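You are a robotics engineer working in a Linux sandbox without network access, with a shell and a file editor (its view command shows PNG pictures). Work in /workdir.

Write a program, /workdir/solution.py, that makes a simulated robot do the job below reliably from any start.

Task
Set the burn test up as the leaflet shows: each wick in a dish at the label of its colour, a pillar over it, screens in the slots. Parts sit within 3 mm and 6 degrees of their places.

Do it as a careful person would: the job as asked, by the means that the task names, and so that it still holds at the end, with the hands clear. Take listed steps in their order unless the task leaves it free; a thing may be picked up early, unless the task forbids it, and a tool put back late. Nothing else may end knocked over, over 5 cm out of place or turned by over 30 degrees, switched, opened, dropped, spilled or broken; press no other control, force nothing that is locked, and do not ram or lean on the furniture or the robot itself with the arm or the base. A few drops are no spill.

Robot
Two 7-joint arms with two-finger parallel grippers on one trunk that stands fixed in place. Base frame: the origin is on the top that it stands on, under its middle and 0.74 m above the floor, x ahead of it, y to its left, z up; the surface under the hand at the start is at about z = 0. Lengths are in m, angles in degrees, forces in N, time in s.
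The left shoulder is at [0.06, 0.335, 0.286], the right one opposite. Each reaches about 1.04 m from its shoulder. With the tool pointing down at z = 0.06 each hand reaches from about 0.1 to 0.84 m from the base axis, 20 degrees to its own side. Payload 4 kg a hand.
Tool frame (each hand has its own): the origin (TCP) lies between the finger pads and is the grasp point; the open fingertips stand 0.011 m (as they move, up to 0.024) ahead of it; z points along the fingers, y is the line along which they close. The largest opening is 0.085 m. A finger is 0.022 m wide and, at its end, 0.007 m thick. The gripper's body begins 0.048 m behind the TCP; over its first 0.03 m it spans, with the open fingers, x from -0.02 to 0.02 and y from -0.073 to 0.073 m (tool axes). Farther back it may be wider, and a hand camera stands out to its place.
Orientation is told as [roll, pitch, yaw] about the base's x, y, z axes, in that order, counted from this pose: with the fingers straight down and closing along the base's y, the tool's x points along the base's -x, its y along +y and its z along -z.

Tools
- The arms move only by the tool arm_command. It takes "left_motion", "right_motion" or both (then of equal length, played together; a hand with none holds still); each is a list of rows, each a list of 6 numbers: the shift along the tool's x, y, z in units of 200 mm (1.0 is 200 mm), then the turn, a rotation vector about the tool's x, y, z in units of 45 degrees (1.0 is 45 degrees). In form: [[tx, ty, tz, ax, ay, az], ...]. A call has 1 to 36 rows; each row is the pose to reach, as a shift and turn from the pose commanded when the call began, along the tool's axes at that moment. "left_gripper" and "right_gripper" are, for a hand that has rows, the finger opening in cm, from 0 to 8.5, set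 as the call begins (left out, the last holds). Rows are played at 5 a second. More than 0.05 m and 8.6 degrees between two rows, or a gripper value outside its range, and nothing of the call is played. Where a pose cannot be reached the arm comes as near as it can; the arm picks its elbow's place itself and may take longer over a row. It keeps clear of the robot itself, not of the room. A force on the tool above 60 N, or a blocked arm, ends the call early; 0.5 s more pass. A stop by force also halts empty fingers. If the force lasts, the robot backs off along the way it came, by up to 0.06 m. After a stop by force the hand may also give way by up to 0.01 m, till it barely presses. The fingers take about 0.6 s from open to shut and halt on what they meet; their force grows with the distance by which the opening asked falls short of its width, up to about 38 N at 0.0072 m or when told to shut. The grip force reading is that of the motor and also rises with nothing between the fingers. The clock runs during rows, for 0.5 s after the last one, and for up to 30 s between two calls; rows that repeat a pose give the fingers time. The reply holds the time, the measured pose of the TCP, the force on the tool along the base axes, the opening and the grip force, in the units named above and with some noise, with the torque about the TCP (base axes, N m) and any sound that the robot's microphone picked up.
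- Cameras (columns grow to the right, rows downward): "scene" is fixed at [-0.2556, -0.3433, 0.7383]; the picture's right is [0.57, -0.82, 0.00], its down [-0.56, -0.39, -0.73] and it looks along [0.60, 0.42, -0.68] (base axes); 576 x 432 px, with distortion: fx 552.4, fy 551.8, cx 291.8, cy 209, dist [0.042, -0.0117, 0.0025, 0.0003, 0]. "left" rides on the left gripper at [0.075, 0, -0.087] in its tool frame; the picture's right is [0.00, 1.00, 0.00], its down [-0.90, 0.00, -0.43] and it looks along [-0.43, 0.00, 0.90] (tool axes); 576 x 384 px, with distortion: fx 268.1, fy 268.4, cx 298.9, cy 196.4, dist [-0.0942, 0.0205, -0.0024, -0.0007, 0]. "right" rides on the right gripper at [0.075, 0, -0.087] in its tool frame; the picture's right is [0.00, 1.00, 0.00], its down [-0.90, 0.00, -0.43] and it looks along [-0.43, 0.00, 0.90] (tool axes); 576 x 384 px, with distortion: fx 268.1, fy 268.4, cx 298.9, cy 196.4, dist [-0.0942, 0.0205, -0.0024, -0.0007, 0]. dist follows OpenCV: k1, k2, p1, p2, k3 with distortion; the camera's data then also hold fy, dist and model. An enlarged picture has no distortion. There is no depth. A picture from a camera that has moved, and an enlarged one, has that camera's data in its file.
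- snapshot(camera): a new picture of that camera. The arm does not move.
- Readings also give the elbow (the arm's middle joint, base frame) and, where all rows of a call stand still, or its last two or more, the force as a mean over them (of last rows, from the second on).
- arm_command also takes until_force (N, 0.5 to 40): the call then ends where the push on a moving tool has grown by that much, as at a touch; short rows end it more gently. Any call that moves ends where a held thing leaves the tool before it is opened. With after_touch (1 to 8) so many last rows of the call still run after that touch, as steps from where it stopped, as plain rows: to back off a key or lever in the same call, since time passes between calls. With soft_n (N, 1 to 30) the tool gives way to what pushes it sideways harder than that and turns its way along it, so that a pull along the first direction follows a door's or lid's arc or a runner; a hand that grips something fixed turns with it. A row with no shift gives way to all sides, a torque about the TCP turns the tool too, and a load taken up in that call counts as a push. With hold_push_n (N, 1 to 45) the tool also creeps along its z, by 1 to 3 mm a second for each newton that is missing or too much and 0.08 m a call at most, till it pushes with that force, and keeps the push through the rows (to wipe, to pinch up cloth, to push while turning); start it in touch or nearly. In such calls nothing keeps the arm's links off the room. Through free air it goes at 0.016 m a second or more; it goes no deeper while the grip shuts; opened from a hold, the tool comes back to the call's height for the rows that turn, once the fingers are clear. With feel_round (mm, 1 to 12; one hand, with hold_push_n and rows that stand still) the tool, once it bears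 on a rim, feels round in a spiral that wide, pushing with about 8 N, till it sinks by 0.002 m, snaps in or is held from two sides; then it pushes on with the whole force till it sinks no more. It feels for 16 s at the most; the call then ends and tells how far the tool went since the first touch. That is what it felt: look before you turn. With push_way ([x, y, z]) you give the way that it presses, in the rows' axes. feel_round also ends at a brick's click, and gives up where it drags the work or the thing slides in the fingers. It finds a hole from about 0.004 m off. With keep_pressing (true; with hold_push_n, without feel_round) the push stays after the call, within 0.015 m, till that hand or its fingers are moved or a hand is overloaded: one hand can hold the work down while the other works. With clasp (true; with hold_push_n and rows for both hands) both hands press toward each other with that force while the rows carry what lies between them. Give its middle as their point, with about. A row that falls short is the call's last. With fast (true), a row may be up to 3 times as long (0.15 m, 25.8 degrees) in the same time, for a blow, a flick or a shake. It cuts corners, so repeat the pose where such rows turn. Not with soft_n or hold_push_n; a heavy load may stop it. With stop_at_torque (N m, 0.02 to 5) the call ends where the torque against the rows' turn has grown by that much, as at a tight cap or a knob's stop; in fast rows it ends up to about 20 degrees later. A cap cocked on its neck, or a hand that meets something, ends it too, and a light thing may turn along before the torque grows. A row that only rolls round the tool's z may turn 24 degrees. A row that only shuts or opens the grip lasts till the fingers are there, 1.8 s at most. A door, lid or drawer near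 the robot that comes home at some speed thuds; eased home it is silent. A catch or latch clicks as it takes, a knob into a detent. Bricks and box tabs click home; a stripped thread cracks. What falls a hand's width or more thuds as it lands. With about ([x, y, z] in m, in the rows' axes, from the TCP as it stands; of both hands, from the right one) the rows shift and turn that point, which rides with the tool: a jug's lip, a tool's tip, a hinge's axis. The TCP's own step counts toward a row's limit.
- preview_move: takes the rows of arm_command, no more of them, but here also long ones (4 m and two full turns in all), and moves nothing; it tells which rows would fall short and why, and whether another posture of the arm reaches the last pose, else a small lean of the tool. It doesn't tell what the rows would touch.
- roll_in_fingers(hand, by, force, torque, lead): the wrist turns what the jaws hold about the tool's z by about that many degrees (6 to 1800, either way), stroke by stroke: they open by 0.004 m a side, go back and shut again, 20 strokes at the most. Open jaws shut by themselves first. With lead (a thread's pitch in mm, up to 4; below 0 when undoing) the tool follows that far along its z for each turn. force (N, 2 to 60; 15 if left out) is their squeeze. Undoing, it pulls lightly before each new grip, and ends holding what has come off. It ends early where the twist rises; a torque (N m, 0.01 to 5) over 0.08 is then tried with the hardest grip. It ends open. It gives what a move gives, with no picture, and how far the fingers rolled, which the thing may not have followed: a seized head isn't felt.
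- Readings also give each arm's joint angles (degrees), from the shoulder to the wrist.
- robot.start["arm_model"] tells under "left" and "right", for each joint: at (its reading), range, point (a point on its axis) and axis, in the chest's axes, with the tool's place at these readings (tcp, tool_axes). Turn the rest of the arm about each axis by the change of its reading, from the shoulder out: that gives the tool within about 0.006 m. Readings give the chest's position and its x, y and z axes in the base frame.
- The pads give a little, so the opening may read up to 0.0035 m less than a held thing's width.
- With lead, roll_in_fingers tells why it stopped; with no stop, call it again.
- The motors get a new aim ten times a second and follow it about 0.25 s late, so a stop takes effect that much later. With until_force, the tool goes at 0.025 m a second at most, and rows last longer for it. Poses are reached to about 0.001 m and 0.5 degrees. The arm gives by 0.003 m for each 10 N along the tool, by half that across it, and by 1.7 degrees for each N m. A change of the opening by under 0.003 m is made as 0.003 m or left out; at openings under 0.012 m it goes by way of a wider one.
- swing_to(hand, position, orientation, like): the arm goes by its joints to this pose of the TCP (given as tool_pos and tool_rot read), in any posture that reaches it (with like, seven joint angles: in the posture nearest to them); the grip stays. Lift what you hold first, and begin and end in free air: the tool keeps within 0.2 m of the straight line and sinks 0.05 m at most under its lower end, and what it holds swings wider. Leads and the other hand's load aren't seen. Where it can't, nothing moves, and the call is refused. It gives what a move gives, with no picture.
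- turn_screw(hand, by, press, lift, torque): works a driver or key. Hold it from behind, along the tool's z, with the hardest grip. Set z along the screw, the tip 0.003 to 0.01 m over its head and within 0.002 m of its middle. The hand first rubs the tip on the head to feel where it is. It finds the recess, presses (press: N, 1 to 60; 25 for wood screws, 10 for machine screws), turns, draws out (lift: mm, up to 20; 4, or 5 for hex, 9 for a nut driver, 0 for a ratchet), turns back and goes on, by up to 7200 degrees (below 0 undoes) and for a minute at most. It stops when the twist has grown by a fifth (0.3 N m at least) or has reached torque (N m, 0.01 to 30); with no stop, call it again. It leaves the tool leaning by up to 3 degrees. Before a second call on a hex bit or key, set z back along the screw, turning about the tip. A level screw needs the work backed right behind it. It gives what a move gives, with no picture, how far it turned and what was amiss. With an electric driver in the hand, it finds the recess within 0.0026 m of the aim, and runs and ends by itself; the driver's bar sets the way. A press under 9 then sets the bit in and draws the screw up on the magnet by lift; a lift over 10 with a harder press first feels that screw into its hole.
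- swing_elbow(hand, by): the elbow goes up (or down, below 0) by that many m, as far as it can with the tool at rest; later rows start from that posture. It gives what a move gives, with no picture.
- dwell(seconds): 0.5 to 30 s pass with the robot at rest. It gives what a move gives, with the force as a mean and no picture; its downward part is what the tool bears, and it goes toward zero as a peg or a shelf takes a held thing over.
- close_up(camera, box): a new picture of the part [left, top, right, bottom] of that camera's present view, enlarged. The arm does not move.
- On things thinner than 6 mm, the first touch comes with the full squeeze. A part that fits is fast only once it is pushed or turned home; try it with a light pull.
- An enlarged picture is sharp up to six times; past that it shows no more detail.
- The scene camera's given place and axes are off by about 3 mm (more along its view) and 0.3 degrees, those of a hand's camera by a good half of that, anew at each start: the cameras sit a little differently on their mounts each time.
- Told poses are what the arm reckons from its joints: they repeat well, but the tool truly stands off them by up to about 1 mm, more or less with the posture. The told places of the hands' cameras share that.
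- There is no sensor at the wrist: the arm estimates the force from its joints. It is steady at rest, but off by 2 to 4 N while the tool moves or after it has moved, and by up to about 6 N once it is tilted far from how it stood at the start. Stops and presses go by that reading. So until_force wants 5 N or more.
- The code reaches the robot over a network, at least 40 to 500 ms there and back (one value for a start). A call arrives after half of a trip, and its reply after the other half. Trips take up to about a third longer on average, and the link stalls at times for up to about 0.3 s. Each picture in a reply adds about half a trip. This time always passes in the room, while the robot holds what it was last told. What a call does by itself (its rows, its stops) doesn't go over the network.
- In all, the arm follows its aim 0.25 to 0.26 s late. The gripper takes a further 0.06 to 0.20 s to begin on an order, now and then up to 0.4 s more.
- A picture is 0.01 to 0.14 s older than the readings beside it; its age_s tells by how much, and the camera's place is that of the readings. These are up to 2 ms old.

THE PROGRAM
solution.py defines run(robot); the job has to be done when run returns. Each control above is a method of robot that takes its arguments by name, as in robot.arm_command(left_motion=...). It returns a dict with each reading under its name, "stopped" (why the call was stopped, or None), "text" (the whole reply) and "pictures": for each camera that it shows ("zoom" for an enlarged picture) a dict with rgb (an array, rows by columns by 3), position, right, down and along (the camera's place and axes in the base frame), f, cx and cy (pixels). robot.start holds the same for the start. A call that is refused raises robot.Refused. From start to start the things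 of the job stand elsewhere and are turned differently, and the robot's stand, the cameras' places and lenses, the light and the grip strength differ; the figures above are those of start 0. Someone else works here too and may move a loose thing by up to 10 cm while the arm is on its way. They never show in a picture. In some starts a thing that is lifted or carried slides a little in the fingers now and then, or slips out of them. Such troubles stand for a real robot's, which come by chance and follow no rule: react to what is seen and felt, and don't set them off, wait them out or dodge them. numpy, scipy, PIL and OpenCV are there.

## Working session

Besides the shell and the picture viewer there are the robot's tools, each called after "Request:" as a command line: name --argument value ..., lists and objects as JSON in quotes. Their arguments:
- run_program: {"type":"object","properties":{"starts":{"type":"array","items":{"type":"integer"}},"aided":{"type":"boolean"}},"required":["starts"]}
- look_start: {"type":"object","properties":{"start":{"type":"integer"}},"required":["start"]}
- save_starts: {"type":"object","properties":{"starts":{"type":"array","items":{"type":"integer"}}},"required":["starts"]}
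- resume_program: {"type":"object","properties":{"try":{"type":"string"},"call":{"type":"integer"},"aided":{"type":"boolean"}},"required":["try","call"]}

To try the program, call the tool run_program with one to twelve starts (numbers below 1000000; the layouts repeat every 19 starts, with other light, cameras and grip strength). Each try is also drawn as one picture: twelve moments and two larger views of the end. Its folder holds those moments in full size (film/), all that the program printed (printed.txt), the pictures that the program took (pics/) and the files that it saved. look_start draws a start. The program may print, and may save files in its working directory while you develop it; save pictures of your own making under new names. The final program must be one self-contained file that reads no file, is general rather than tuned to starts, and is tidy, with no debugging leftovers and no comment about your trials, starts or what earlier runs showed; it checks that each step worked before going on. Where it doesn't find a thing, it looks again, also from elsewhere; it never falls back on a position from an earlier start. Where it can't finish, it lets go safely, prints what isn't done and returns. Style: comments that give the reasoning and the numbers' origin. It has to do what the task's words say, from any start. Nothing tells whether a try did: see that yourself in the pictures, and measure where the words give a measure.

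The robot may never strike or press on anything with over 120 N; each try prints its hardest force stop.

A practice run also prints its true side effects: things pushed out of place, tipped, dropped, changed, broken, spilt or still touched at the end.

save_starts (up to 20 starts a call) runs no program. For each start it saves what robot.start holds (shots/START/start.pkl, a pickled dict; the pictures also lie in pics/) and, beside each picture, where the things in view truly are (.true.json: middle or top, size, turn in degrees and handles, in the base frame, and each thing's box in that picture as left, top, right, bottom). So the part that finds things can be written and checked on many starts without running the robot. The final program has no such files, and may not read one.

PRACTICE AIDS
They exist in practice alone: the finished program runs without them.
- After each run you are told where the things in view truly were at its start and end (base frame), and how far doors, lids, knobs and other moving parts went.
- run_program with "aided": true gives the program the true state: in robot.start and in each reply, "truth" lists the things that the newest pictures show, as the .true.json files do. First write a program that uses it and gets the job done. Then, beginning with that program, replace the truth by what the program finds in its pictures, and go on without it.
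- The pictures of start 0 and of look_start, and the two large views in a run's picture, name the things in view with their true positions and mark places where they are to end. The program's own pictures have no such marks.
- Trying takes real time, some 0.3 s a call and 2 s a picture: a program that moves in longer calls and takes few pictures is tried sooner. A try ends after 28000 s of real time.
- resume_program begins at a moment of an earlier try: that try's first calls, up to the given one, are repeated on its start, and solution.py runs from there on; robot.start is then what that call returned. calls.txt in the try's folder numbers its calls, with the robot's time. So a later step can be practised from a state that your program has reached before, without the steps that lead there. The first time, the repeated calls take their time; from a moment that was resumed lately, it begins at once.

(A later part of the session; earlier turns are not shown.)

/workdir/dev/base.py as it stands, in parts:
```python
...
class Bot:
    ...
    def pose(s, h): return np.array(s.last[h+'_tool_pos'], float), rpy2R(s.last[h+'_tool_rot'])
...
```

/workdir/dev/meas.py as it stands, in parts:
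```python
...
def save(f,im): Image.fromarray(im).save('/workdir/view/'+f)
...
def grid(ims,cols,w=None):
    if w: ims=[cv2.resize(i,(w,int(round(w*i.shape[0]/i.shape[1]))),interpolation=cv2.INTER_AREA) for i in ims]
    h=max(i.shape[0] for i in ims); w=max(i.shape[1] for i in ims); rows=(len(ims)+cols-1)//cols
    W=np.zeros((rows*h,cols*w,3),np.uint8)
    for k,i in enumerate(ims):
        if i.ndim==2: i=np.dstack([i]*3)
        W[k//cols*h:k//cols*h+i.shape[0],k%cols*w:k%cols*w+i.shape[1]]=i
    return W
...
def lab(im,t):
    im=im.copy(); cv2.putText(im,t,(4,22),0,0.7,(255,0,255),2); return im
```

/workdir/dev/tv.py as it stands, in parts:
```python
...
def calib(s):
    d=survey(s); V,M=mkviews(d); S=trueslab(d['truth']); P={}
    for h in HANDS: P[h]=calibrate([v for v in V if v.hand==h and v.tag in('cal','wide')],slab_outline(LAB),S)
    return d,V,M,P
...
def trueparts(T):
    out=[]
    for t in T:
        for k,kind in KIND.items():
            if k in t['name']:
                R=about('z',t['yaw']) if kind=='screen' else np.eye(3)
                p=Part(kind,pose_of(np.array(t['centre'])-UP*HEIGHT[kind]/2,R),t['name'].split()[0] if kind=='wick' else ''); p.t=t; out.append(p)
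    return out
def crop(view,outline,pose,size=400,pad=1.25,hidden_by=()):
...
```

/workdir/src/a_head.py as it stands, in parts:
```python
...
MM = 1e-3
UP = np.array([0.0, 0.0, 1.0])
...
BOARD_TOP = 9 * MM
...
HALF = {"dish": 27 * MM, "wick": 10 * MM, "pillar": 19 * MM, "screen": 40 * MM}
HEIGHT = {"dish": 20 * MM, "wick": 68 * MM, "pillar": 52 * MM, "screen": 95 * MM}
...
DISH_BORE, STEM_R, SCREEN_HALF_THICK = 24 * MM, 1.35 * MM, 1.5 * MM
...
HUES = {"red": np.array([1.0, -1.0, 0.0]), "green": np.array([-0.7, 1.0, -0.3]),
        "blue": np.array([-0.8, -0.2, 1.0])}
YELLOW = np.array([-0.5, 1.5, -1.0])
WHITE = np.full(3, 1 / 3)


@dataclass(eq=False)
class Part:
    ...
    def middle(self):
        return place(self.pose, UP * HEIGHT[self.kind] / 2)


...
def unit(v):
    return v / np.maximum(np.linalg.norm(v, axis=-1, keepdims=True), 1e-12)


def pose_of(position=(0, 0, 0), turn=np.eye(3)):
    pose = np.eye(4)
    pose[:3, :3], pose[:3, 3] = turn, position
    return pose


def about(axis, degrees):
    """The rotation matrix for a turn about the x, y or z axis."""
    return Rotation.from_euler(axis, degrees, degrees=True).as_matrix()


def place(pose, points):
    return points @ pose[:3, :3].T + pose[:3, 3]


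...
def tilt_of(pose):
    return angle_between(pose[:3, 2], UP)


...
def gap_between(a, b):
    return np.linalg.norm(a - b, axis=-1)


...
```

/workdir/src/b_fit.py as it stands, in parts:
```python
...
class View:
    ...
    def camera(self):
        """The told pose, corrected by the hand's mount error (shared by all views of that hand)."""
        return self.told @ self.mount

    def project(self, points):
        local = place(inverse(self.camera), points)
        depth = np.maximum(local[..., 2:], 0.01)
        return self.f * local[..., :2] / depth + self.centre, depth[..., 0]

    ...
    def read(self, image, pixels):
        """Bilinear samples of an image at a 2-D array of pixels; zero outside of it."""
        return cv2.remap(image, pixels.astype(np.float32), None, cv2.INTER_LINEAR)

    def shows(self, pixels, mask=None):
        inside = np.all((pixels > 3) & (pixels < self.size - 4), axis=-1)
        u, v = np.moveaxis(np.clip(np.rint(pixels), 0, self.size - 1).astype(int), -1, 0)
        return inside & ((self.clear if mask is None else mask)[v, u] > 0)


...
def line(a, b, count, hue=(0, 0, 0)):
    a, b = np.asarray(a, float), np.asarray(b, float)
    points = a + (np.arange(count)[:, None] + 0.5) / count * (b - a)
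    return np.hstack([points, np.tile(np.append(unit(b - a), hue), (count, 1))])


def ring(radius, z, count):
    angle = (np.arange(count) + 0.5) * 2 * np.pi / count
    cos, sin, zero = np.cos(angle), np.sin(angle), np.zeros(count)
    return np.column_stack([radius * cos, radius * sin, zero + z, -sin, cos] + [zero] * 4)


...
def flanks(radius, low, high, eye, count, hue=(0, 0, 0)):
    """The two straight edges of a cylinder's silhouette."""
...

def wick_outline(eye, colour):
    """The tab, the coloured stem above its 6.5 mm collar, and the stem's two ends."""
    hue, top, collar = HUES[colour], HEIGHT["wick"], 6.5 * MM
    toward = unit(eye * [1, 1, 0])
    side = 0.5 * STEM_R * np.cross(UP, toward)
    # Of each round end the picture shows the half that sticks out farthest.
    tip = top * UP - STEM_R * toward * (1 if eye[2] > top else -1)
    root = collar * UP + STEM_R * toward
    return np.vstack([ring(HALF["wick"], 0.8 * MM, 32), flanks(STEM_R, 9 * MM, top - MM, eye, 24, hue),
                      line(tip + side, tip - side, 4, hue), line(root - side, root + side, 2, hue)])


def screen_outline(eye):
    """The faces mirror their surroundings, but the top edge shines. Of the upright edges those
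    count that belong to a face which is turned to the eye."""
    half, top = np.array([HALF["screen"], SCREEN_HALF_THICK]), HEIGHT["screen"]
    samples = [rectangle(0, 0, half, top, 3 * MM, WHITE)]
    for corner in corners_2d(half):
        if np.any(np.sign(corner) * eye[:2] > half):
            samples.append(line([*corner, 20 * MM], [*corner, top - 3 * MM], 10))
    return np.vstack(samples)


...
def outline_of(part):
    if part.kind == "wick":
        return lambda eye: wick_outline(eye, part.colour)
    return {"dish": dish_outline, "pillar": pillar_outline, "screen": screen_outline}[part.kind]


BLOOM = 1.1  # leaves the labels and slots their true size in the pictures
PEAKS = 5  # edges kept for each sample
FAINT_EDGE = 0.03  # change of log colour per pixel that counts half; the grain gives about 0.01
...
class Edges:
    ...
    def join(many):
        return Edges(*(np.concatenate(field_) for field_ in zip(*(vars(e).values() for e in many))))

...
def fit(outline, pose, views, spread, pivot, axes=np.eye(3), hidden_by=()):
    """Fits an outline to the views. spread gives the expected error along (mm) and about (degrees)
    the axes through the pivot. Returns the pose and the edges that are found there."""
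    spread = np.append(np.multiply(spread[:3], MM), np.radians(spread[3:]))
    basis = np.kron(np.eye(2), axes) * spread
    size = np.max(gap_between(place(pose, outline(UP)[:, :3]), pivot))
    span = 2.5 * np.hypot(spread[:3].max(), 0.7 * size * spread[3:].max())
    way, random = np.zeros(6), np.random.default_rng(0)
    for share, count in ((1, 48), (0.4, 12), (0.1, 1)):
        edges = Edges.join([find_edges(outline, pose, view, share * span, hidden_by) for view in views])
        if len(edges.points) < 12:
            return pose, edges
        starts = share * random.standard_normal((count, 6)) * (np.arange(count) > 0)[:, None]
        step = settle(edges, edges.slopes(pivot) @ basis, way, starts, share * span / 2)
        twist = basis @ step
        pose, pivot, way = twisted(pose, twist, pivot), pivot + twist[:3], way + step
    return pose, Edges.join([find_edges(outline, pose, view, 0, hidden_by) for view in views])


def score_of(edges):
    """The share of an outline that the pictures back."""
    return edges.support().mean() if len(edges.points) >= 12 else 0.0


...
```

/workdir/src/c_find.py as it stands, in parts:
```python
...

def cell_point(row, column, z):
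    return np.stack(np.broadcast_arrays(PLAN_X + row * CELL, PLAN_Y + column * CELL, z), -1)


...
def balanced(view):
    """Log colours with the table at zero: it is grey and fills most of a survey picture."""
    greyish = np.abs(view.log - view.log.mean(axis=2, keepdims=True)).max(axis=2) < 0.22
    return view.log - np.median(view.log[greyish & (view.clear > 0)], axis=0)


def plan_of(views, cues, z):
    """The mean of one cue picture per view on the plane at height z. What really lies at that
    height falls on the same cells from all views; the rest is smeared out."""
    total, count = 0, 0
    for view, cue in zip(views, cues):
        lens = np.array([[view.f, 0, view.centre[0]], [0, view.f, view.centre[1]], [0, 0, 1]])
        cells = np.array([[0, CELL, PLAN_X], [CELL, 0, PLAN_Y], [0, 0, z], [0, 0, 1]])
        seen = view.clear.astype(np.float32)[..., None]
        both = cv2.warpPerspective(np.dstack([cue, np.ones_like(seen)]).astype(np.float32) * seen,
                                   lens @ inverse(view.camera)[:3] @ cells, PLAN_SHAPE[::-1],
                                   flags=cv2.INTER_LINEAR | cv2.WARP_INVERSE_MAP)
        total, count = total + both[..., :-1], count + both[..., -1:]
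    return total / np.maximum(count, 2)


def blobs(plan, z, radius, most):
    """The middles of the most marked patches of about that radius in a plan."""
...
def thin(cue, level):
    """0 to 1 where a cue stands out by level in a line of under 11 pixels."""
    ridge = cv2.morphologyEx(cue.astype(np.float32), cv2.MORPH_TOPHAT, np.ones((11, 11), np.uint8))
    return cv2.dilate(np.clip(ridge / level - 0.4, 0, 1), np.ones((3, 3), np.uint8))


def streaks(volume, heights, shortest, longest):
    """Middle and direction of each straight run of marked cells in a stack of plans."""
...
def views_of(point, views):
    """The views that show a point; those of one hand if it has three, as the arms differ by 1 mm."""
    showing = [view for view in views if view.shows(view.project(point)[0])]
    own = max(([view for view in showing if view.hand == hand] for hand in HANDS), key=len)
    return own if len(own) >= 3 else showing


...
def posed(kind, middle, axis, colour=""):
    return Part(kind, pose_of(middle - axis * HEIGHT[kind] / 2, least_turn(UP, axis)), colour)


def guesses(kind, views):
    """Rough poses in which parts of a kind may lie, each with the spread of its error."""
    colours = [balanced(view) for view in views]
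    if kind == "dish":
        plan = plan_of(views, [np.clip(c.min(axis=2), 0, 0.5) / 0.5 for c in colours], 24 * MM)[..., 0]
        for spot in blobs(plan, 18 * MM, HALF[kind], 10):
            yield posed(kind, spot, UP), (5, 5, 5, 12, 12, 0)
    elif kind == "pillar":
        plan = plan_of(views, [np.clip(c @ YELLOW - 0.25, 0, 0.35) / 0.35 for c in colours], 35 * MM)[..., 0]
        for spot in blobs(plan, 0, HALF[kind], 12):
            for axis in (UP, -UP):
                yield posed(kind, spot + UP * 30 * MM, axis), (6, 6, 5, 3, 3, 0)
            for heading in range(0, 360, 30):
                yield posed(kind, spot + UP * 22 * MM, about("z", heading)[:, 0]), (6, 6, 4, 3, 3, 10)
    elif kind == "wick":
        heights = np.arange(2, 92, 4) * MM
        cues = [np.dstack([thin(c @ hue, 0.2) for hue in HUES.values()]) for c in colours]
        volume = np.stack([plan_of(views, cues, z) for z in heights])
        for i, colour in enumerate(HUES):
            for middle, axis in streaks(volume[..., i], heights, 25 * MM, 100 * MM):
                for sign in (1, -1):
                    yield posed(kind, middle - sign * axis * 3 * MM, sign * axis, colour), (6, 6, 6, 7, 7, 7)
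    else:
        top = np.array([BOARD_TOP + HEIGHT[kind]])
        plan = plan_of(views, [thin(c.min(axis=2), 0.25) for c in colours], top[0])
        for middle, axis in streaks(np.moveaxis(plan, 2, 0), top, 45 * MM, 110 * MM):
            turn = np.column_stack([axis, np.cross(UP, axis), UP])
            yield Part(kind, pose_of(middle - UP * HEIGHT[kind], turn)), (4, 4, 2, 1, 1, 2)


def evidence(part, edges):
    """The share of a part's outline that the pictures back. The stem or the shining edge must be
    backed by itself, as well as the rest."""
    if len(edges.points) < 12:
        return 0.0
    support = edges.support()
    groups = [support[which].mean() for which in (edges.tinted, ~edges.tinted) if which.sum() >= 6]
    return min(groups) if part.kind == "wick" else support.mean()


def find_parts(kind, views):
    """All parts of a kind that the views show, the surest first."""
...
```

```bash
cd /workdir && python3 /tmp/a.py pillar; python3 /tmp/a.py wick
```

```text
0 pillar 0.77/0.67 e0.9 t1/0 | 0.75/0.59 e1.2 t1/0 | 0.67/0.63 e1.2 t89/90 | 0.41/0.41 FALSE(318,202,21) 3.0s
1 pillar 0.75/0.69 e1.1 t1/0 | 0.71/0.57 e1.0 t0/0 | 0.66/0.64 e0.8 t89/90 | 0.49/0.45 FALSE(295,662,25) 2.6s
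2 pillar 0.78/0.65 e1.0 t1/0 | 0.76/0.62 e0.6 t1/0 | 0.74/0.59 e1.1 t1/0 | 0.40/0.37 FALSE(299,508,19) 3.5s
3 pillar 0.78/0.71 e0.9 t2/0 | 0.77/0.64 e1.0 t1/0 | 0.48/0.47 FALSE(310,601,24) | 0.42/0.38 FALSE(300,557,22) 3.2s
4 pillar 0.80/0.70 e1.4 t1/0 | 0.78/0.61 e0.7 t1/0 | 0.77/0.64 e0.6 t1/0 | 0.46/0.43 FALSE(106,670,24) 2.5s
5 pillar 0.77/0.64 e1.3 t1/0 | 0.77/0.60 e1.3 t1/0 | 0.75/0.63 e1.5 t1/0 | 0.40/0.34 FALSE(299,556,22) 3.0s
6 pillar 0.79/0.66 e1.0 t1/0 | 0.76/0.60 e1.0 t1/0 | 0.71/0.56 e1.5 t1/0 | 0.48/0.46 FALSE(336,644,20) 2.8s
7 pillar 0.77/0.66 e0.7 t1/0 | 0.46/0.38 FALSE(255,670,19) | 0.45/0.35 FALSE(338,645,16) | 0.44/0.41 FALSE(202,721,20) 2.3s
8 pillar 0.77/0.68 e0.7 t1/0 | 0.72/0.61 e0.9 t1/0 | 0.72/0.64 e0.9 t1/0 | 0.42/0.41 FALSE(253,203,30) 3.0s
9 pillar 0.74/0.62 e1.0 t1/0 | 0.73/0.58 e0.8 t1/0 | 0.72/0.64 e0.7 t1/0 | 0.55/0.48 FALSE(311,651,24) 3.0s
10 pillar 0.77/0.65 e0.6 t1/0 | 0.75/0.62 e0.4 t1/0 | 0.48/0.43 FALSE(206,605,25) | 0.44/0.39 FALSE(209,650,25) 2.3s
11 pillar 0.74/0.65 e1.1 t1/0 | 0.68/0.58 e1.0 t1/0 | 0.67/0.56 e0.8 t0/0 | 0.42/0.40 FALSE(364,760,19) 2.6s
12 pillar 0.79/0.69 e2.0 t1/0 | 0.73/0.58 e1.0 t1/0 | 0.70/0.60 e1.0 t1/0 | 0.41/0.38 FALSE(364,685,22) 2.9s
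13 pillar 0.78/0.67 e1.7 t1/0 | 0.73/0.59 e1.9 t1/0 | 0.72/0.57 e2.0 t1/0 | 0.46/0.36 FALSE(203,720,20) 2.8s
14 pillar 0.80/0.68 e1.3 t1/0 | 0.75/0.58 e1.5 t0/0 | 0.71/0.69 e1.1 t90/90 | 0.45/0.37 FALSE(366,741,20) 2.9s
15 pillar 0.74/0.62 e1.3 t1/0 | 0.70/0.67 e0.3 t88/90 | 0.48/0.40 FALSE(202,720,20) | 0.45/0.42 FALSE(303,653,20) 2.5s
16 pillar 0.80/0.67 e0.9 t1/0 | 0.72/0.53 e1.3 t1/0 | 0.68/0.67 e1.4 t90/90 | 0.41/0.36 FALSE(252,713,25) 3.0s
17 pillar 0.78/0.66 e0.9 t1/0 | 0.76/0.73 e1.1 t90/90 | 0.73/0.58 e0.9 t0/0 | 0.48/0.45 FALSE(288,644,17) 2.6s
18 pillar 0.75/0.64 e1.0 t1/0 | 0.73/0.62 e1.1 t1/0 | 0.67/0.66 e1.4 t88/90 | 0.40/0.39 FALSE(396,615,16) 3.0s
0 wick 0.75/0.08 e1.4 t1/0 | 0.62 e0.6 t0/0 | 0.40/0.36 FALSE(436,201,24) | 0.38/0.30 FALSE(333,206,22) 2.6s
1 wick 0.71/0.09 e1.1 t0/0 | 0.70/0.21 e1.4 t0/0 | 0.63/0.05 e10.6 t99/97 | 0.40/0.34 FALSE(327,171,23) 2.4s
2 wick 0.63/0.12 e0.5 t0/0 | 0.60/0.05 e1.4 t97/97 | 0.56/0.12 e0.9 t0/0 | 0.45/0.19 FALSE(378,-190,103) 2.8s
3 wick 0.78/0.05 e1.0 t0/0 | 0.70/0.01 e7.5 t96/97 | 0.69 e0.4 t0/0 | 0.44 FALSE(105,791,13) 2.6s
4 wick 0.73/0.05 e0.9 t1/0 | 0.73/0.02 e1.1 t97/97 | 0.60/0.15 e1.1 t1/0 | 0.41/0.31 FALSE(171,699,26) 2.6s
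5 wick 0.72/0.07 e0.4 t0/0 | 0.63/0.14 e0.7 t0/0 | 0.53/0.13 e0.4 t0/0 | 0.35/0.31 FALSE(560,-6,48) 2.4s
6 wick 0.66 e2.4 t1/0 | 0.66/0.08 e1.5 t98/97 | 0.66/0.12 e2.0 t0/0 | 0.44/0.38 FALSE(549,343,37) 2.7s
7 wick 0.65/0.09 e0.6 t0/0 | 0.58/0.08 e0.6 t0/0 | 0.38 FALSE(388,658,85) | 0.36/0.34 FALSE(362,175,24) 2.2s
8 wick 0.79/0.20 e1.1 t0/0 | 0.68/0.14 e0.9 t0/0 | 0.65/0.19 e0.9 t0/0 | 0.41/0.41 FALSE(358,200,23) 2.9s
9 wick 0.83/0.15 e2.3 t0/0 | 0.72/0.14 e2.1 t0/0 | 0.63/0.16 e2.4 t0/0 | 0.48/0.42 FALSE(105,787,16) 2.9s
10 wick 0.65/0.05 e1.2 t96/97 | 0.55/0.10 e0.8 t97/97 | 0.42/0.34 FALSE(171,698,24) | 0.35/0.26 FALSE(304,730,69) 2.6s
11 wick 0.80/0.06 e0.8 t1/0 | 0.60/0.16 e0.6 t0/0 | 0.56/0.12 e0.7 t0/0 | 0.41/0.37 FALSE(244,209,23) 2.6s
12 wick 0.71/0.19 e0.9 t0/0 | 0.68/0.13 e0.6 t0/0 | 0.67/0.05 e0.9 t97/97 | 0.44/0.36 FALSE(103,798,15) 2.4s
13 wick 0.73/0.07 e0.8 t98/97 | 0.69/0.17 e1.1 t97/97 | 0.59/0.09 e1.5 t0/0 | 0.41/0.40 FALSE(422,234,22) 2.5s
14 wick 0.82/0.16 e0.8 t0/0 | 0.74/0.17 e0.4 t0/0 | 0.72/0.14 e0.5 t0/0 | 0.40/0.33 FALSE(300,123,24) 2.9s
15 wick 0.82/0.20 e0.8 t1/0 | 0.68/0.14 e1.2 t1/0 | 0.53/0.06 e9.1 t112/97 | 0.39/0.30 FALSE(540,111,51) 2.4s
16 wick 0.83/0.24 e0.8 t0/0 | 0.65 e1.0 t0/0 | 0.62/0.17 e1.2 t0/0 | 0.45/0.42 FALSE(438,221,23) 2.8s
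17 wick 0.81/0.13 e0.1 t1/0 | 0.72/0.18 e0.9 t0/0 | 0.71/0.19 e0.5 t0/0 | 0.43/0.21 FALSE(512,228,56) 2.6s
18 wick 0.79/0.24 e0.6 t0/0 | 0.65/0.14 e0.7 t0/0 | 0.64/0.05 e1.7 t100/97 | 0.41/0.37 FALSE(528,286,44) 2.6s
```

```bash
cd /workdir && cat > /tmp/b.py <<'E'
exec(open('dev/tv.py').read())
ims=[]
for s,kind,xy in ((6,'dish',(468,429)),(7,'wick',(269,485)),(7,'wick',(317,543)),(7,'wick',(467,520)),(10,'wick',(198,506)),(1,'wick',(507,455)),(7,'pillar',(260,-90)),(3,'pillar',(273,-216))):
    d,V,M,P=calib(s); W=[v for v in V if v.tag=='wide']
    p=min([q for q in trueparts(d['truth']) if q.kind==kind],key=lambda q:gap_between(q.middle[:2]*1000,np.array(xy)))
    vs=views_of(p.middle,W); G=list(guesses(kind,W)); g,sp=min(G,key=lambda g:gap_between(g[0].middle,p.middle)+(g[0].colour!=p.colour))
    print(s,kind,p.colour,len(vs),'guess off',((g.middle-p.middle)*1000).round(),g.pose[:3,2].round(2))
    F=find_parts(kind,W); f=min(F,key=lambda f:(gap_between(f[1].middle,p.middle)>0.02)-f[0])[1]
    if gap_between(f.middle,p.middle)>0.02: f=p
    row=[lab(crop(v,outline_of(f),f.pose,240,1.6),str(s)) for v in vs[:6]]; ims+=row+[row[0]*0]*(6-len(row))
save('a.png',grid(ims,6))
E
python3 /tmp/b.py
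```

```text
6 dish  4 guess off [ 2. -3.  2.] [0. 0. 1.]
7 wick red 5 guess off [ 0.  1. 13.] [ 0.03 -0.02  1.  ]
7 wick green 4 guess off [ 245. -258.   11.] [ 0.12 -0.33 -0.94]
7 wick blue 3 guess off [ 0.  1. 16.] [-0.02 -0.01  1.  ]
10 wick green 4 guess off [  99. -336.   39.] [-0.57 -0.31 -0.76]
1 wick blue 2 guess off [-1. -1.  3.] [ 0.98 -0.19 -0.08]
7 pillar  6 guess off [-102.   84.   -5.] [0. 0. 1.]
3 pillar  6 guess off [-5. -6. -5.] [0. 0. 1.]
```

View /workdir/view/a.png

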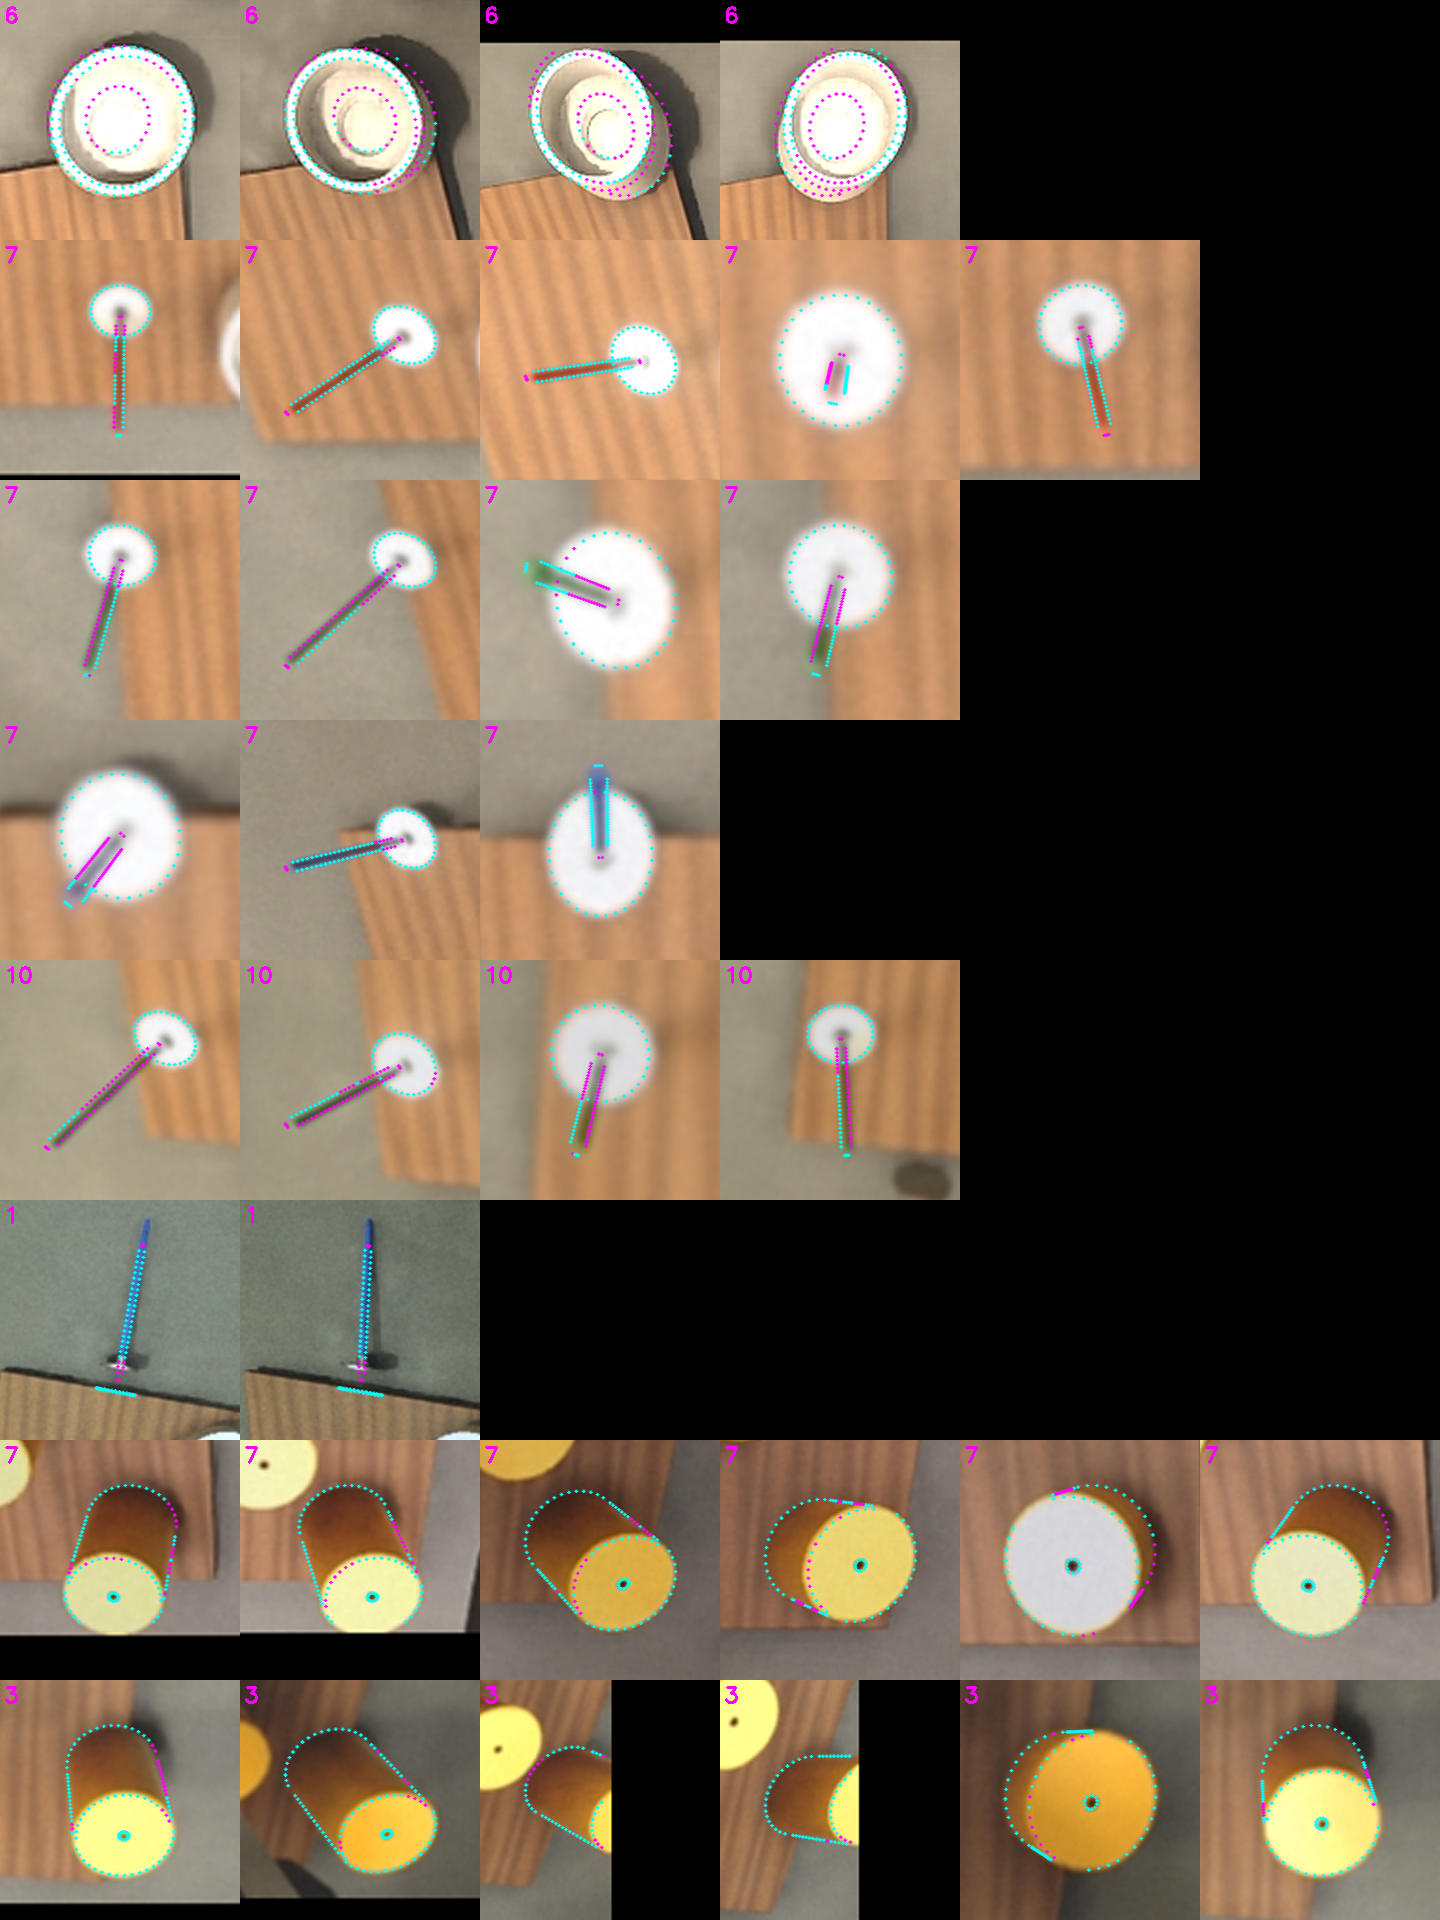

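```bash
cd /workdir && python3 - <<'E'
s=open('src/b_fit.py').read()
old=s[s.index("def wick_outline"):s.index("def screen_outline")]
new='''def wick_outline(eye, colour):
    """The tab, the coloured stem above its 6.5 mm collar, and the stem's two ends."""
    hue, top, collar = STEM_HUES[colour], HEIGHT["wick"], 6.5 * MM
    toward = unit(eye * [1, 1, 0])
    side = 0.5 * STEM_R * np.cross(UP, toward)
    # Of each round end the picture shows the half that sticks out farthest.
    tip = top * UP - STEM_R * toward * (1 if eye[2] > top else -1)
    root = collar * UP + STEM_R * toward
    # Seen edge-on, the tab is just a stroke that any straight edge could stand in for.
    tab = ring(HALF["wick"], 0.8 * MM, 10 + int(26 * abs(unit(eye)[2])))
    return np.vstack([tab, flanks(STEM_R, 9 * MM, top - MM, eye, 24, hue),
                      line(tip + side, tip - side, 5, hue), line(root - side, root + side, 3, hue)])


'''
s=s.replace(old,new)
s=s.replace("way, random = np.zeros(6), np.random.default_rng(0)","way = np.zeros(6)").replace("share * random.standard_normal","share * RANDOM.standard_normal")
s=s.replace("PEAKS = 5 ","RANDOM = np.random.default_rng(0)\nPEAKS = 5 ")
open('src/b_fit.py','w').write(s)
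s=open('src/a_head.py').read()
s=s.replace('''WHITE = np.full(3, 1 / 3)''','''WHITE = np.full(3, 1 / 3)
# A soft lens washes the colour out of a thin stem sooner than its darkness, so both count.
STEM_HUES = {colour: hue - 0.35 * WHITE for colour, hue in HUES.items()}''')
open('src/a_head.py','w').write(s)
s=open('src/c_find.py').read()
old=s[s.index("def guesses"):]
new='''def guesses(kind, views):
    """Rough poses in which parts of a kind may lie, each with the spread of its error."""
    colours = [balanced(view) for view in views]
    whites = [np.clip(c.min(axis=2) / 0.5, 0, 1) for c in colours]
    headings = about("z", np.arange(0, 360, 30))[:, :, 0]
    if kind == "dish":
        for spot in blobs(plan_of(views, whites, 24 * MM), 18 * MM, HALF[kind], 10):
            for axis in (UP, *unit(UP + 0.3 * headings[::2])):
                yield posed(kind, spot, axis), (4, 4, 4, 7, 7, 0)
    elif kind == "pillar":
        yellows = [np.clip((c @ YELLOW - 0.25) / 0.35, 0, 1) for c in colours]
        # The top of a standing pillar may be burnt out to white.
        tops = plan_of(views, [np.maximum(y, np.clip(c[..., 1] / 0.5 - 0.5, 0, 1)) for y, c in zip(yellows, colours)], 57 * MM)
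        for spot in blobs(tops, 31 * MM, HALF[kind], 24):
            yield posed(kind, spot, UP), (5, 5, 5, 2, 2, 0)
        for spot in blobs(plan_of(views, yellows, 26 * MM), 22 * MM, HALF[kind], 14):
            for axis in headings[:6]:
                yield posed(kind, spot, axis), (6, 6, 4, 3, 3, 10)
    elif kind == "wick":
        heights = np.arange(2, 92, 4) * MM
        cues = [np.dstack([thin(c @ hue, 0.2) for hue in STEM_HUES.values()]) for c in colours]
        volume = np.stack([plan_of(views, cues, z) for z in heights])
        tabs = blobs(plan_of(views, whites, 7 * MM), 40 * MM, HALF[kind], 30)
        for i, colour in enumerate(HUES):
            for middle, axis in streaks(volume[..., i], heights, 25 * MM, 100 * MM):
                for sign in (1, -1):
                    yield posed(kind, middle - sign * axis * 3 * MM, sign * axis, colour), (6, 6, 6, 7, 7, 7)
            for spot in tabs:
                yield posed(kind, spot, UP, colour), (3, 3, 4, 1, 1, 0)
    else:
        top = np.array([BOARD_TOP + HEIGHT[kind]])
        plan = plan_of(views, [thin(c.min(axis=2), 0.25) for c in colours], top[0])
        for middle, axis in streaks(plan[None], top, 45 * MM, 110 * MM):
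            turn = np.column_stack([axis, np.cross(UP, axis), UP])
            yield Part(kind, pose_of(middle - UP * HEIGHT[kind], turn)), (4, 4, 2, 2, 2, 2)


def evidence(part, edges):
    """The share of a part's outline that the pictures back; of a wick, stem and tab each."""
    if part.kind != "wick" or min(edges.tinted.sum(), (~edges.tinted).sum()) < 6:
        return score_of(edges)
    support = edges.support()
    return np.sqrt(support[edges.tinted].mean() * support[~edges.tinted].mean())


def stem_colour(part, views):
    """Which hue stands out most along a wick's stem, against the ground 4 mm to both sides."""
    stem, contrasts = place(part.pose, np.linspace(20, 64, 20)[:, None] * MM * UP), []
    for view in views:
        side = unit(np.cross(stem - view.camera[:3, 3], part.pose[:3, 2]))
        pixels = view.project(stem + np.array([-4, 0, 4])[:, None, None] * MM * side)[0]
        left, middle, right = view.read(view.log, pixels)
        contrasts.append((middle - (left + right) / 2)[view.shows(pixels).all(axis=0)])
    contrast = np.median(np.vstack(contrasts + [np.zeros(3)]), axis=0)
    return max(HUES, key=lambda colour: contrast @ HUES[colour])


def refit(part, views, spread, axes=np.eye(3), hidden_by=()):
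    """The part as these views show it, and the evidence for it."""
    pose, edges = fit(outline_of(part), part.pose, views, spread, part.middle, axes, hidden_by)
    return Part(part.kind, pose, part.colour), evidence(part, edges)


def find_parts(kind, views):
    """The parts of a kind that two or more views show, the surest first."""
    found = []
    for guess, spread in guesses(kind, views):
        showing = views_of(guess.middle, views)
        if len(showing) < 2:
            continue
        part, score = refit(guess, showing, spread)
        if score > 0.7 * SEEN[kind]:
            # A second search from there gets out of near misses, and tries a pillar end for end.
            again = [part, posed(kind, part.middle, -part.pose[:3, 2])] if kind == "pillar" else [part]
            found += [(part, score)] + [refit(other, showing, spread) for other in again]
    kept = []
    for part, score in sorted(found, key=lambda entry: -entry[1]):
        if score > SEEN[kind] and all(gap_between(part.middle, other.middle) > 20 * MM for other in kept):
            if kind != "wick" or stem_colour(part, views) == part.colour:
                part.score = score
                kept.append(part)
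    return kept
'''
s=s.replace(old,new).replace("return total / np.maximum(count, 2)","return np.squeeze(total / np.maximum(count, 2))")
s=s.replace("def cell_point","SEEN = {'dish': 0.3, 'wick': 0.35, 'pillar': 0.45, 'screen': 0.3}\n\n\ndef cell_point")
open('src/c_find.py','w').write(s)
E
cat > dev/tfind.py <<'E'
exec(open('dev/tv.py').read())
kinds=sys.argv[1].split(',')
for s in (eval(sys.argv[2]) if len(sys.argv)>2 else range(19)):
    d,V,M,P=calib(s); W=[v for v in V if v.tag=='wide']; TP=trueparts(d['truth'])
    for kind in kinds:
        t=time.time(); o=[]
        for p in find_parts(kind,W)[:4]:
            q=min([q for q in TP if q.kind==kind],key=lambda q:gap_between(q.middle,p.middle)); e=gap_between(q.middle,p.middle)*1000
            o.append('%.2f '%p.score+('e%.1f t%d/%d%s'%(e,round(tilt_of(p.pose)),q.t['tilt'],' COL' if p.colour!=q.colour else '')+(' h%d/%d'%(np.degrees(np.arctan2(p.pose[1,2],p.pose[0,2])),q.t['yaw']) if q.t['tilt']>80 else '') if e<15 else 'FALSE(%d,%d,%d)'%tuple(p.middle*1000)))
        print(s,kind,' | '.join(o),'%.1fs'%(time.time()-t))
E
(python3 dev/tfind.py dish > /tmp/1.txt; python3 dev/tfind.py pillar >> /tmp/1.txt) & OMP_NUM_THREADS=1 python3 dev/tfind.py wick > /tmp/2.txt; wait; cat /tmp/1.txt /tmp/2.txt
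```

```text
0 dish 0.75 e0.7 t1/0 | 0.69 e0.9 t0/0 | 0.64 e0.9 t20/20 | 0.33 FALSE(185,644,11) 2.7s
1 dish 0.71 e0.4 t1/0 | 0.71 e0.7 t21/21 | 0.69 e1.0 t1/0 | 0.36 FALSE(183,740,8) 2.2s
2 dish 0.71 e0.4 t0/0 | 0.61 e0.6 t0/0 | 0.61 e0.7 t1/0 | 0.34 FALSE(184,593,11) 2.0s
3 dish 0.70 e0.5 t14/15 | 0.64 e1.0 t14/13 | 0.63 e0.5 t0/0 2.6s
4 dish 0.62 e1.1 t16/16 | 0.54 e0.6 t0/0 | 0.52 e0.9 t17/17 2.9s
5 dish 0.69 e0.8 t1/0 | 0.63 e0.3 t0/0 | 0.56 e0.3 t1/0 2.3s
6 dish 0.65 e2.9 t15/15 | 0.57 e1.8 t1/0 | 0.55 e1.9 t1/0 | 0.35 FALSE(181,739,9) 3.2s
7 dish 0.56 e0.7 t1/0 | 0.50 e0.6 t1/0 | 0.49 e0.8 t1/0 | 0.31 FALSE(188,746,14) 3.6s
8 dish 0.71 e1.0 t17/17 | 0.65 e0.9 t0/0 | 0.65 e1.6 t19/19 2.8s
9 dish 0.72 e1.7 t0/0 | 0.71 e2.3 t0/0 | 0.67 e1.7 t1/0 | 0.30 FALSE(372,772,9) 2.7s
10 dish 0.57 e0.8 t1/0 | 0.55 e0.5 t1/0 | 0.52 e1.1 t1/0 2.5s
11 dish 0.73 e0.9 t0/0 | 0.68 e1.2 t1/0 | 0.67 e1.3 t1/0 | 0.35 FALSE(183,740,9) 2.6s
12 dish 0.68 e0.6 t0/0 | 0.67 e0.4 t1/0 | 0.62 e0.9 t22/22 3.6s
13 dish 0.74 e1.3 t13/14 | 0.68 e1.1 t0/0 | 0.67 e0.9 t1/0 | 0.30 FALSE(593,341,15) 2.9s
14 dish 0.57 e1.0 t12/13 | 0.49 e0.7 t0/0 | 0.47 e0.8 t0/0 2.7s
15 dish 0.70 e1.1 t1/0 | 0.65 e0.5 t1/0 | 0.64 e0.7 t0/0 | 0.35 FALSE(189,743,16) 3.6s
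16 dish 0.79 e1.1 t0/0 | 0.78 e0.9 t1/0 | 0.73 e0.8 t15/15 | 0.33 FALSE(186,691,12) 3.5s
17 dish 0.66 e0.9 t0/0 | 0.59 e0.9 t1/0 | 0.59 e0.8 t1/0 2.0s
18 dish 0.70 e0.5 t0/0 | 0.70 e0.5 t1/0 | 0.66 e0.8 t16/15 3.1s
0 pillar 0.78 e0.9 t1/0 | 0.75 e1.1 t1/0 | 0.67 e1.3 t89/90 h-5/84 | 0.47 FALSE(340,194,27) 3.1s
1 pillar 0.75 e1.0 t1/0 | 0.71 e1.0 t0/0 | 0.66 e0.8 t89/90 h-1/-92 | 0.49 FALSE(295,662,26) 2.9s
2 pillar 0.78 e0.9 t1/0 | 0.76 e0.5 t1/0 | 0.74 e1.1 t1/0 3.8s
3 pillar 0.78 e0.9 t2/0 | 0.77 e1.0 t1/0 | 0.77 e0.9 t1/0 | 0.48 FALSE(310,601,24) 3.4s
4 pillar 0.80 e1.5 t1/0 | 0.78 e0.6 t1/0 | 0.77 e0.5 t1/0 | 0.50 FALSE(103,671,20) 2.7s
5 pillar 0.77 e1.3 t1/0 | 0.77 e1.3 t1/0 | 0.74 e1.5 t1/0 3.2s
6 pillar 0.79 e0.9 t1/0 | 0.76 e1.0 t1/0 | 0.71 e1.5 t1/0 | 0.46 FALSE(245,659,12) 3.6s
7 pillar 0.78 e1.2 t0/0 | 0.78 e0.7 t1/0 | 0.78 e0.8 t1/0 | 0.47 FALSE(294,663,26) 2.8s
8 pillar 0.77 e0.7 t1/0 | 0.72 e0.9 t1/0 | 0.72 e0.9 t1/0 | 0.45 FALSE(309,601,23) 3.1s
9 pillar 0.75 e1.0 t1/0 | 0.73 e0.8 t1/0 | 0.72 e0.7 t1/0 | 0.54 FALSE(310,651,25) 3.6s
10 pillar 0.78 e0.7 t1/0 | 0.77 e0.8 t1/0 | 0.75 e0.4 t1/0 | 0.46 FALSE(194,611,27) 2.5s
11 pillar 0.73 e1.2 t1/0 | 0.69 e0.9 t1/0 | 0.67 e0.7 t0/0 | 0.49 FALSE(294,663,26) 3.5s
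12 pillar 0.79 e2.1 t1/0 | 0.73 e0.9 t1/0 | 0.70 e0.9 t1/0 3.3s
13 pillar 0.78 e1.7 t1/0 | 0.73 e1.9 t1/0 | 0.72 e2.0 t1/0 | 0.49 FALSE(490,437,27) 4.3s
14 pillar 0.80 e1.3 t1/0 | 0.75 e1.5 t0/0 | 0.71 e1.2 t90/90 h178/-91 3.0s
15 pillar 0.74 e1.3 t1/0 | 0.72 e1.4 t0/0 | 0.70 e0.3 t88/90 h-4/-94 | 0.49 FALSE(253,669,17) 3.4s
16 pillar 0.80 e1.0 t1/0 | 0.72 e1.2 t1/0 | 0.68 e1.4 t91/90 h175/-95 | 0.53 FALSE(308,651,24) 3.7s
17 pillar 0.78 e0.8 t1/0 | 0.76 e1.1 t90/90 h174/85 | 0.74 e0.9 t0/0 | 0.52 FALSE(150,720,17) 3.3s
18 pillar 0.75 e1.0 t1/0 | 0.74 e1.0 t1/0 | 0.50 FALSE(312,598,37) | 0.45 FALSE(200,621,18) 4.1s
0 wick 0.87 e1.3 t1/0 | 0.86 e0.7 t0/0 | 0.52 FALSE(601,5,43) | 0.44 FALSE(404,735,22) 9.5s
1 wick 0.88 e1.6 t0/0 | 0.88 e1.1 t0/0 | 0.73 e1.2 t99/97 h-10/-71 | 0.51 FALSE(599,15,40) 9.3s
2 wick 0.88 e0.6 t0/0 | 0.83 e0.8 t0/0 | 0.63 e0.9 t97/97 h91/31 | 0.50 FALSE(402,686,23) 10.1s
3 wick 0.87 e0.4 t0/0 | 0.86 e1.0 t0/0 | 0.74 e0.7 t99/97 h0/118 | 0.48 FALSE(482,384,89) 9.0s
4 wick 0.85 e0.8 t1/0 | 0.82 e0.7 t1/0 | 0.73 e0.8 t98/97 h88/28 | 0.48 FALSE(301,787,20) 9.6s
5 wick 0.86 e0.7 t0/0 | 0.85 e0.5 t0/0 | 0.84 e0.3 t0/0 | 0.44 FALSE(254,187,22) 7.9s
6 wick 0.85 e2.1 t1/0 | 0.82 e1.9 t1/0 | 0.68 e1.3 t98/97 h96/-174 | 0.52 FALSE(328,712,35) 8.1s
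7 wick 0.86 e0.6 t0/0 | 0.82 e0.7 t1/0 | 0.81 e0.5 t0/0 | 0.51 FALSE(576,80,25) 7.3s
8 wick 0.88 e1.1 t0/0 | 0.87 e1.0 t0/0 | 0.86 e1.0 t0/0 | 0.49 FALSE(607,8,-1) 8.6s
9 wick 0.89 e2.2 t0/0 | 0.88 e2.3 t0/0 | 0.87 e2.2 t0/0 | 0.48 FALSE(152,791,14) 7.9s
10 wick 0.81 e0.9 t1/0 | 0.68 e0.5 t97/97 h172/54 | 0.66 e1.1 t96/97 h82/2 | 0.46 FALSE(494,-8,32) 8.1s
11 wick 0.89 e0.8 t1/0 | 0.88 e0.6 t0/0 | 0.87 e0.8 t1/0 | 0.51 FALSE(597,81,31) 7.8s
12 wick 0.88 e0.9 t0/0 | 0.88 e0.6 t0/0 | 0.71 e0.7 t98/97 h94/1 | 0.49 FALSE(105,792,17) 8.2s
13 wick 0.88 e1.6 t0/0 | 0.77 e0.6 t98/97 h-179/82 | 0.69 e1.1 t97/97 h88/-5 | 0.45 FALSE(332,235,24) 7.6s
14 wick 0.87 e0.9 t0/0 | 0.87 e0.4 t0/0 | 0.86 e0.5 t0/0 | 0.50 FALSE(555,306,50) 7.7s
15 wick 0.88 e0.8 t1/0 | 0.87 e1.0 t1/0 | 0.56 e8.5 t116/97 h88/178 | 0.46 FALSE(593,59,46) 7.0s
16 wick 0.89 e0.9 t0/0 | 0.88 e1.1 t0/0 | 0.87 e1.0 t0/0 | 0.50 FALSE(583,112,80) 8.1s
17 wick 0.89 e0.2 t1/0 | 0.88 e0.9 t0/0 | 0.88 e0.5 t0/0 | 0.53 FALSE(302,131,23) 6.7s
18 wick 0.88 e0.8 t0/0 | 0.88 e0.6 t0/0 | 0.71 e1.8 t100/97 h0/-87 | 0.47 FALSE(513,280,42) 7.6s
```

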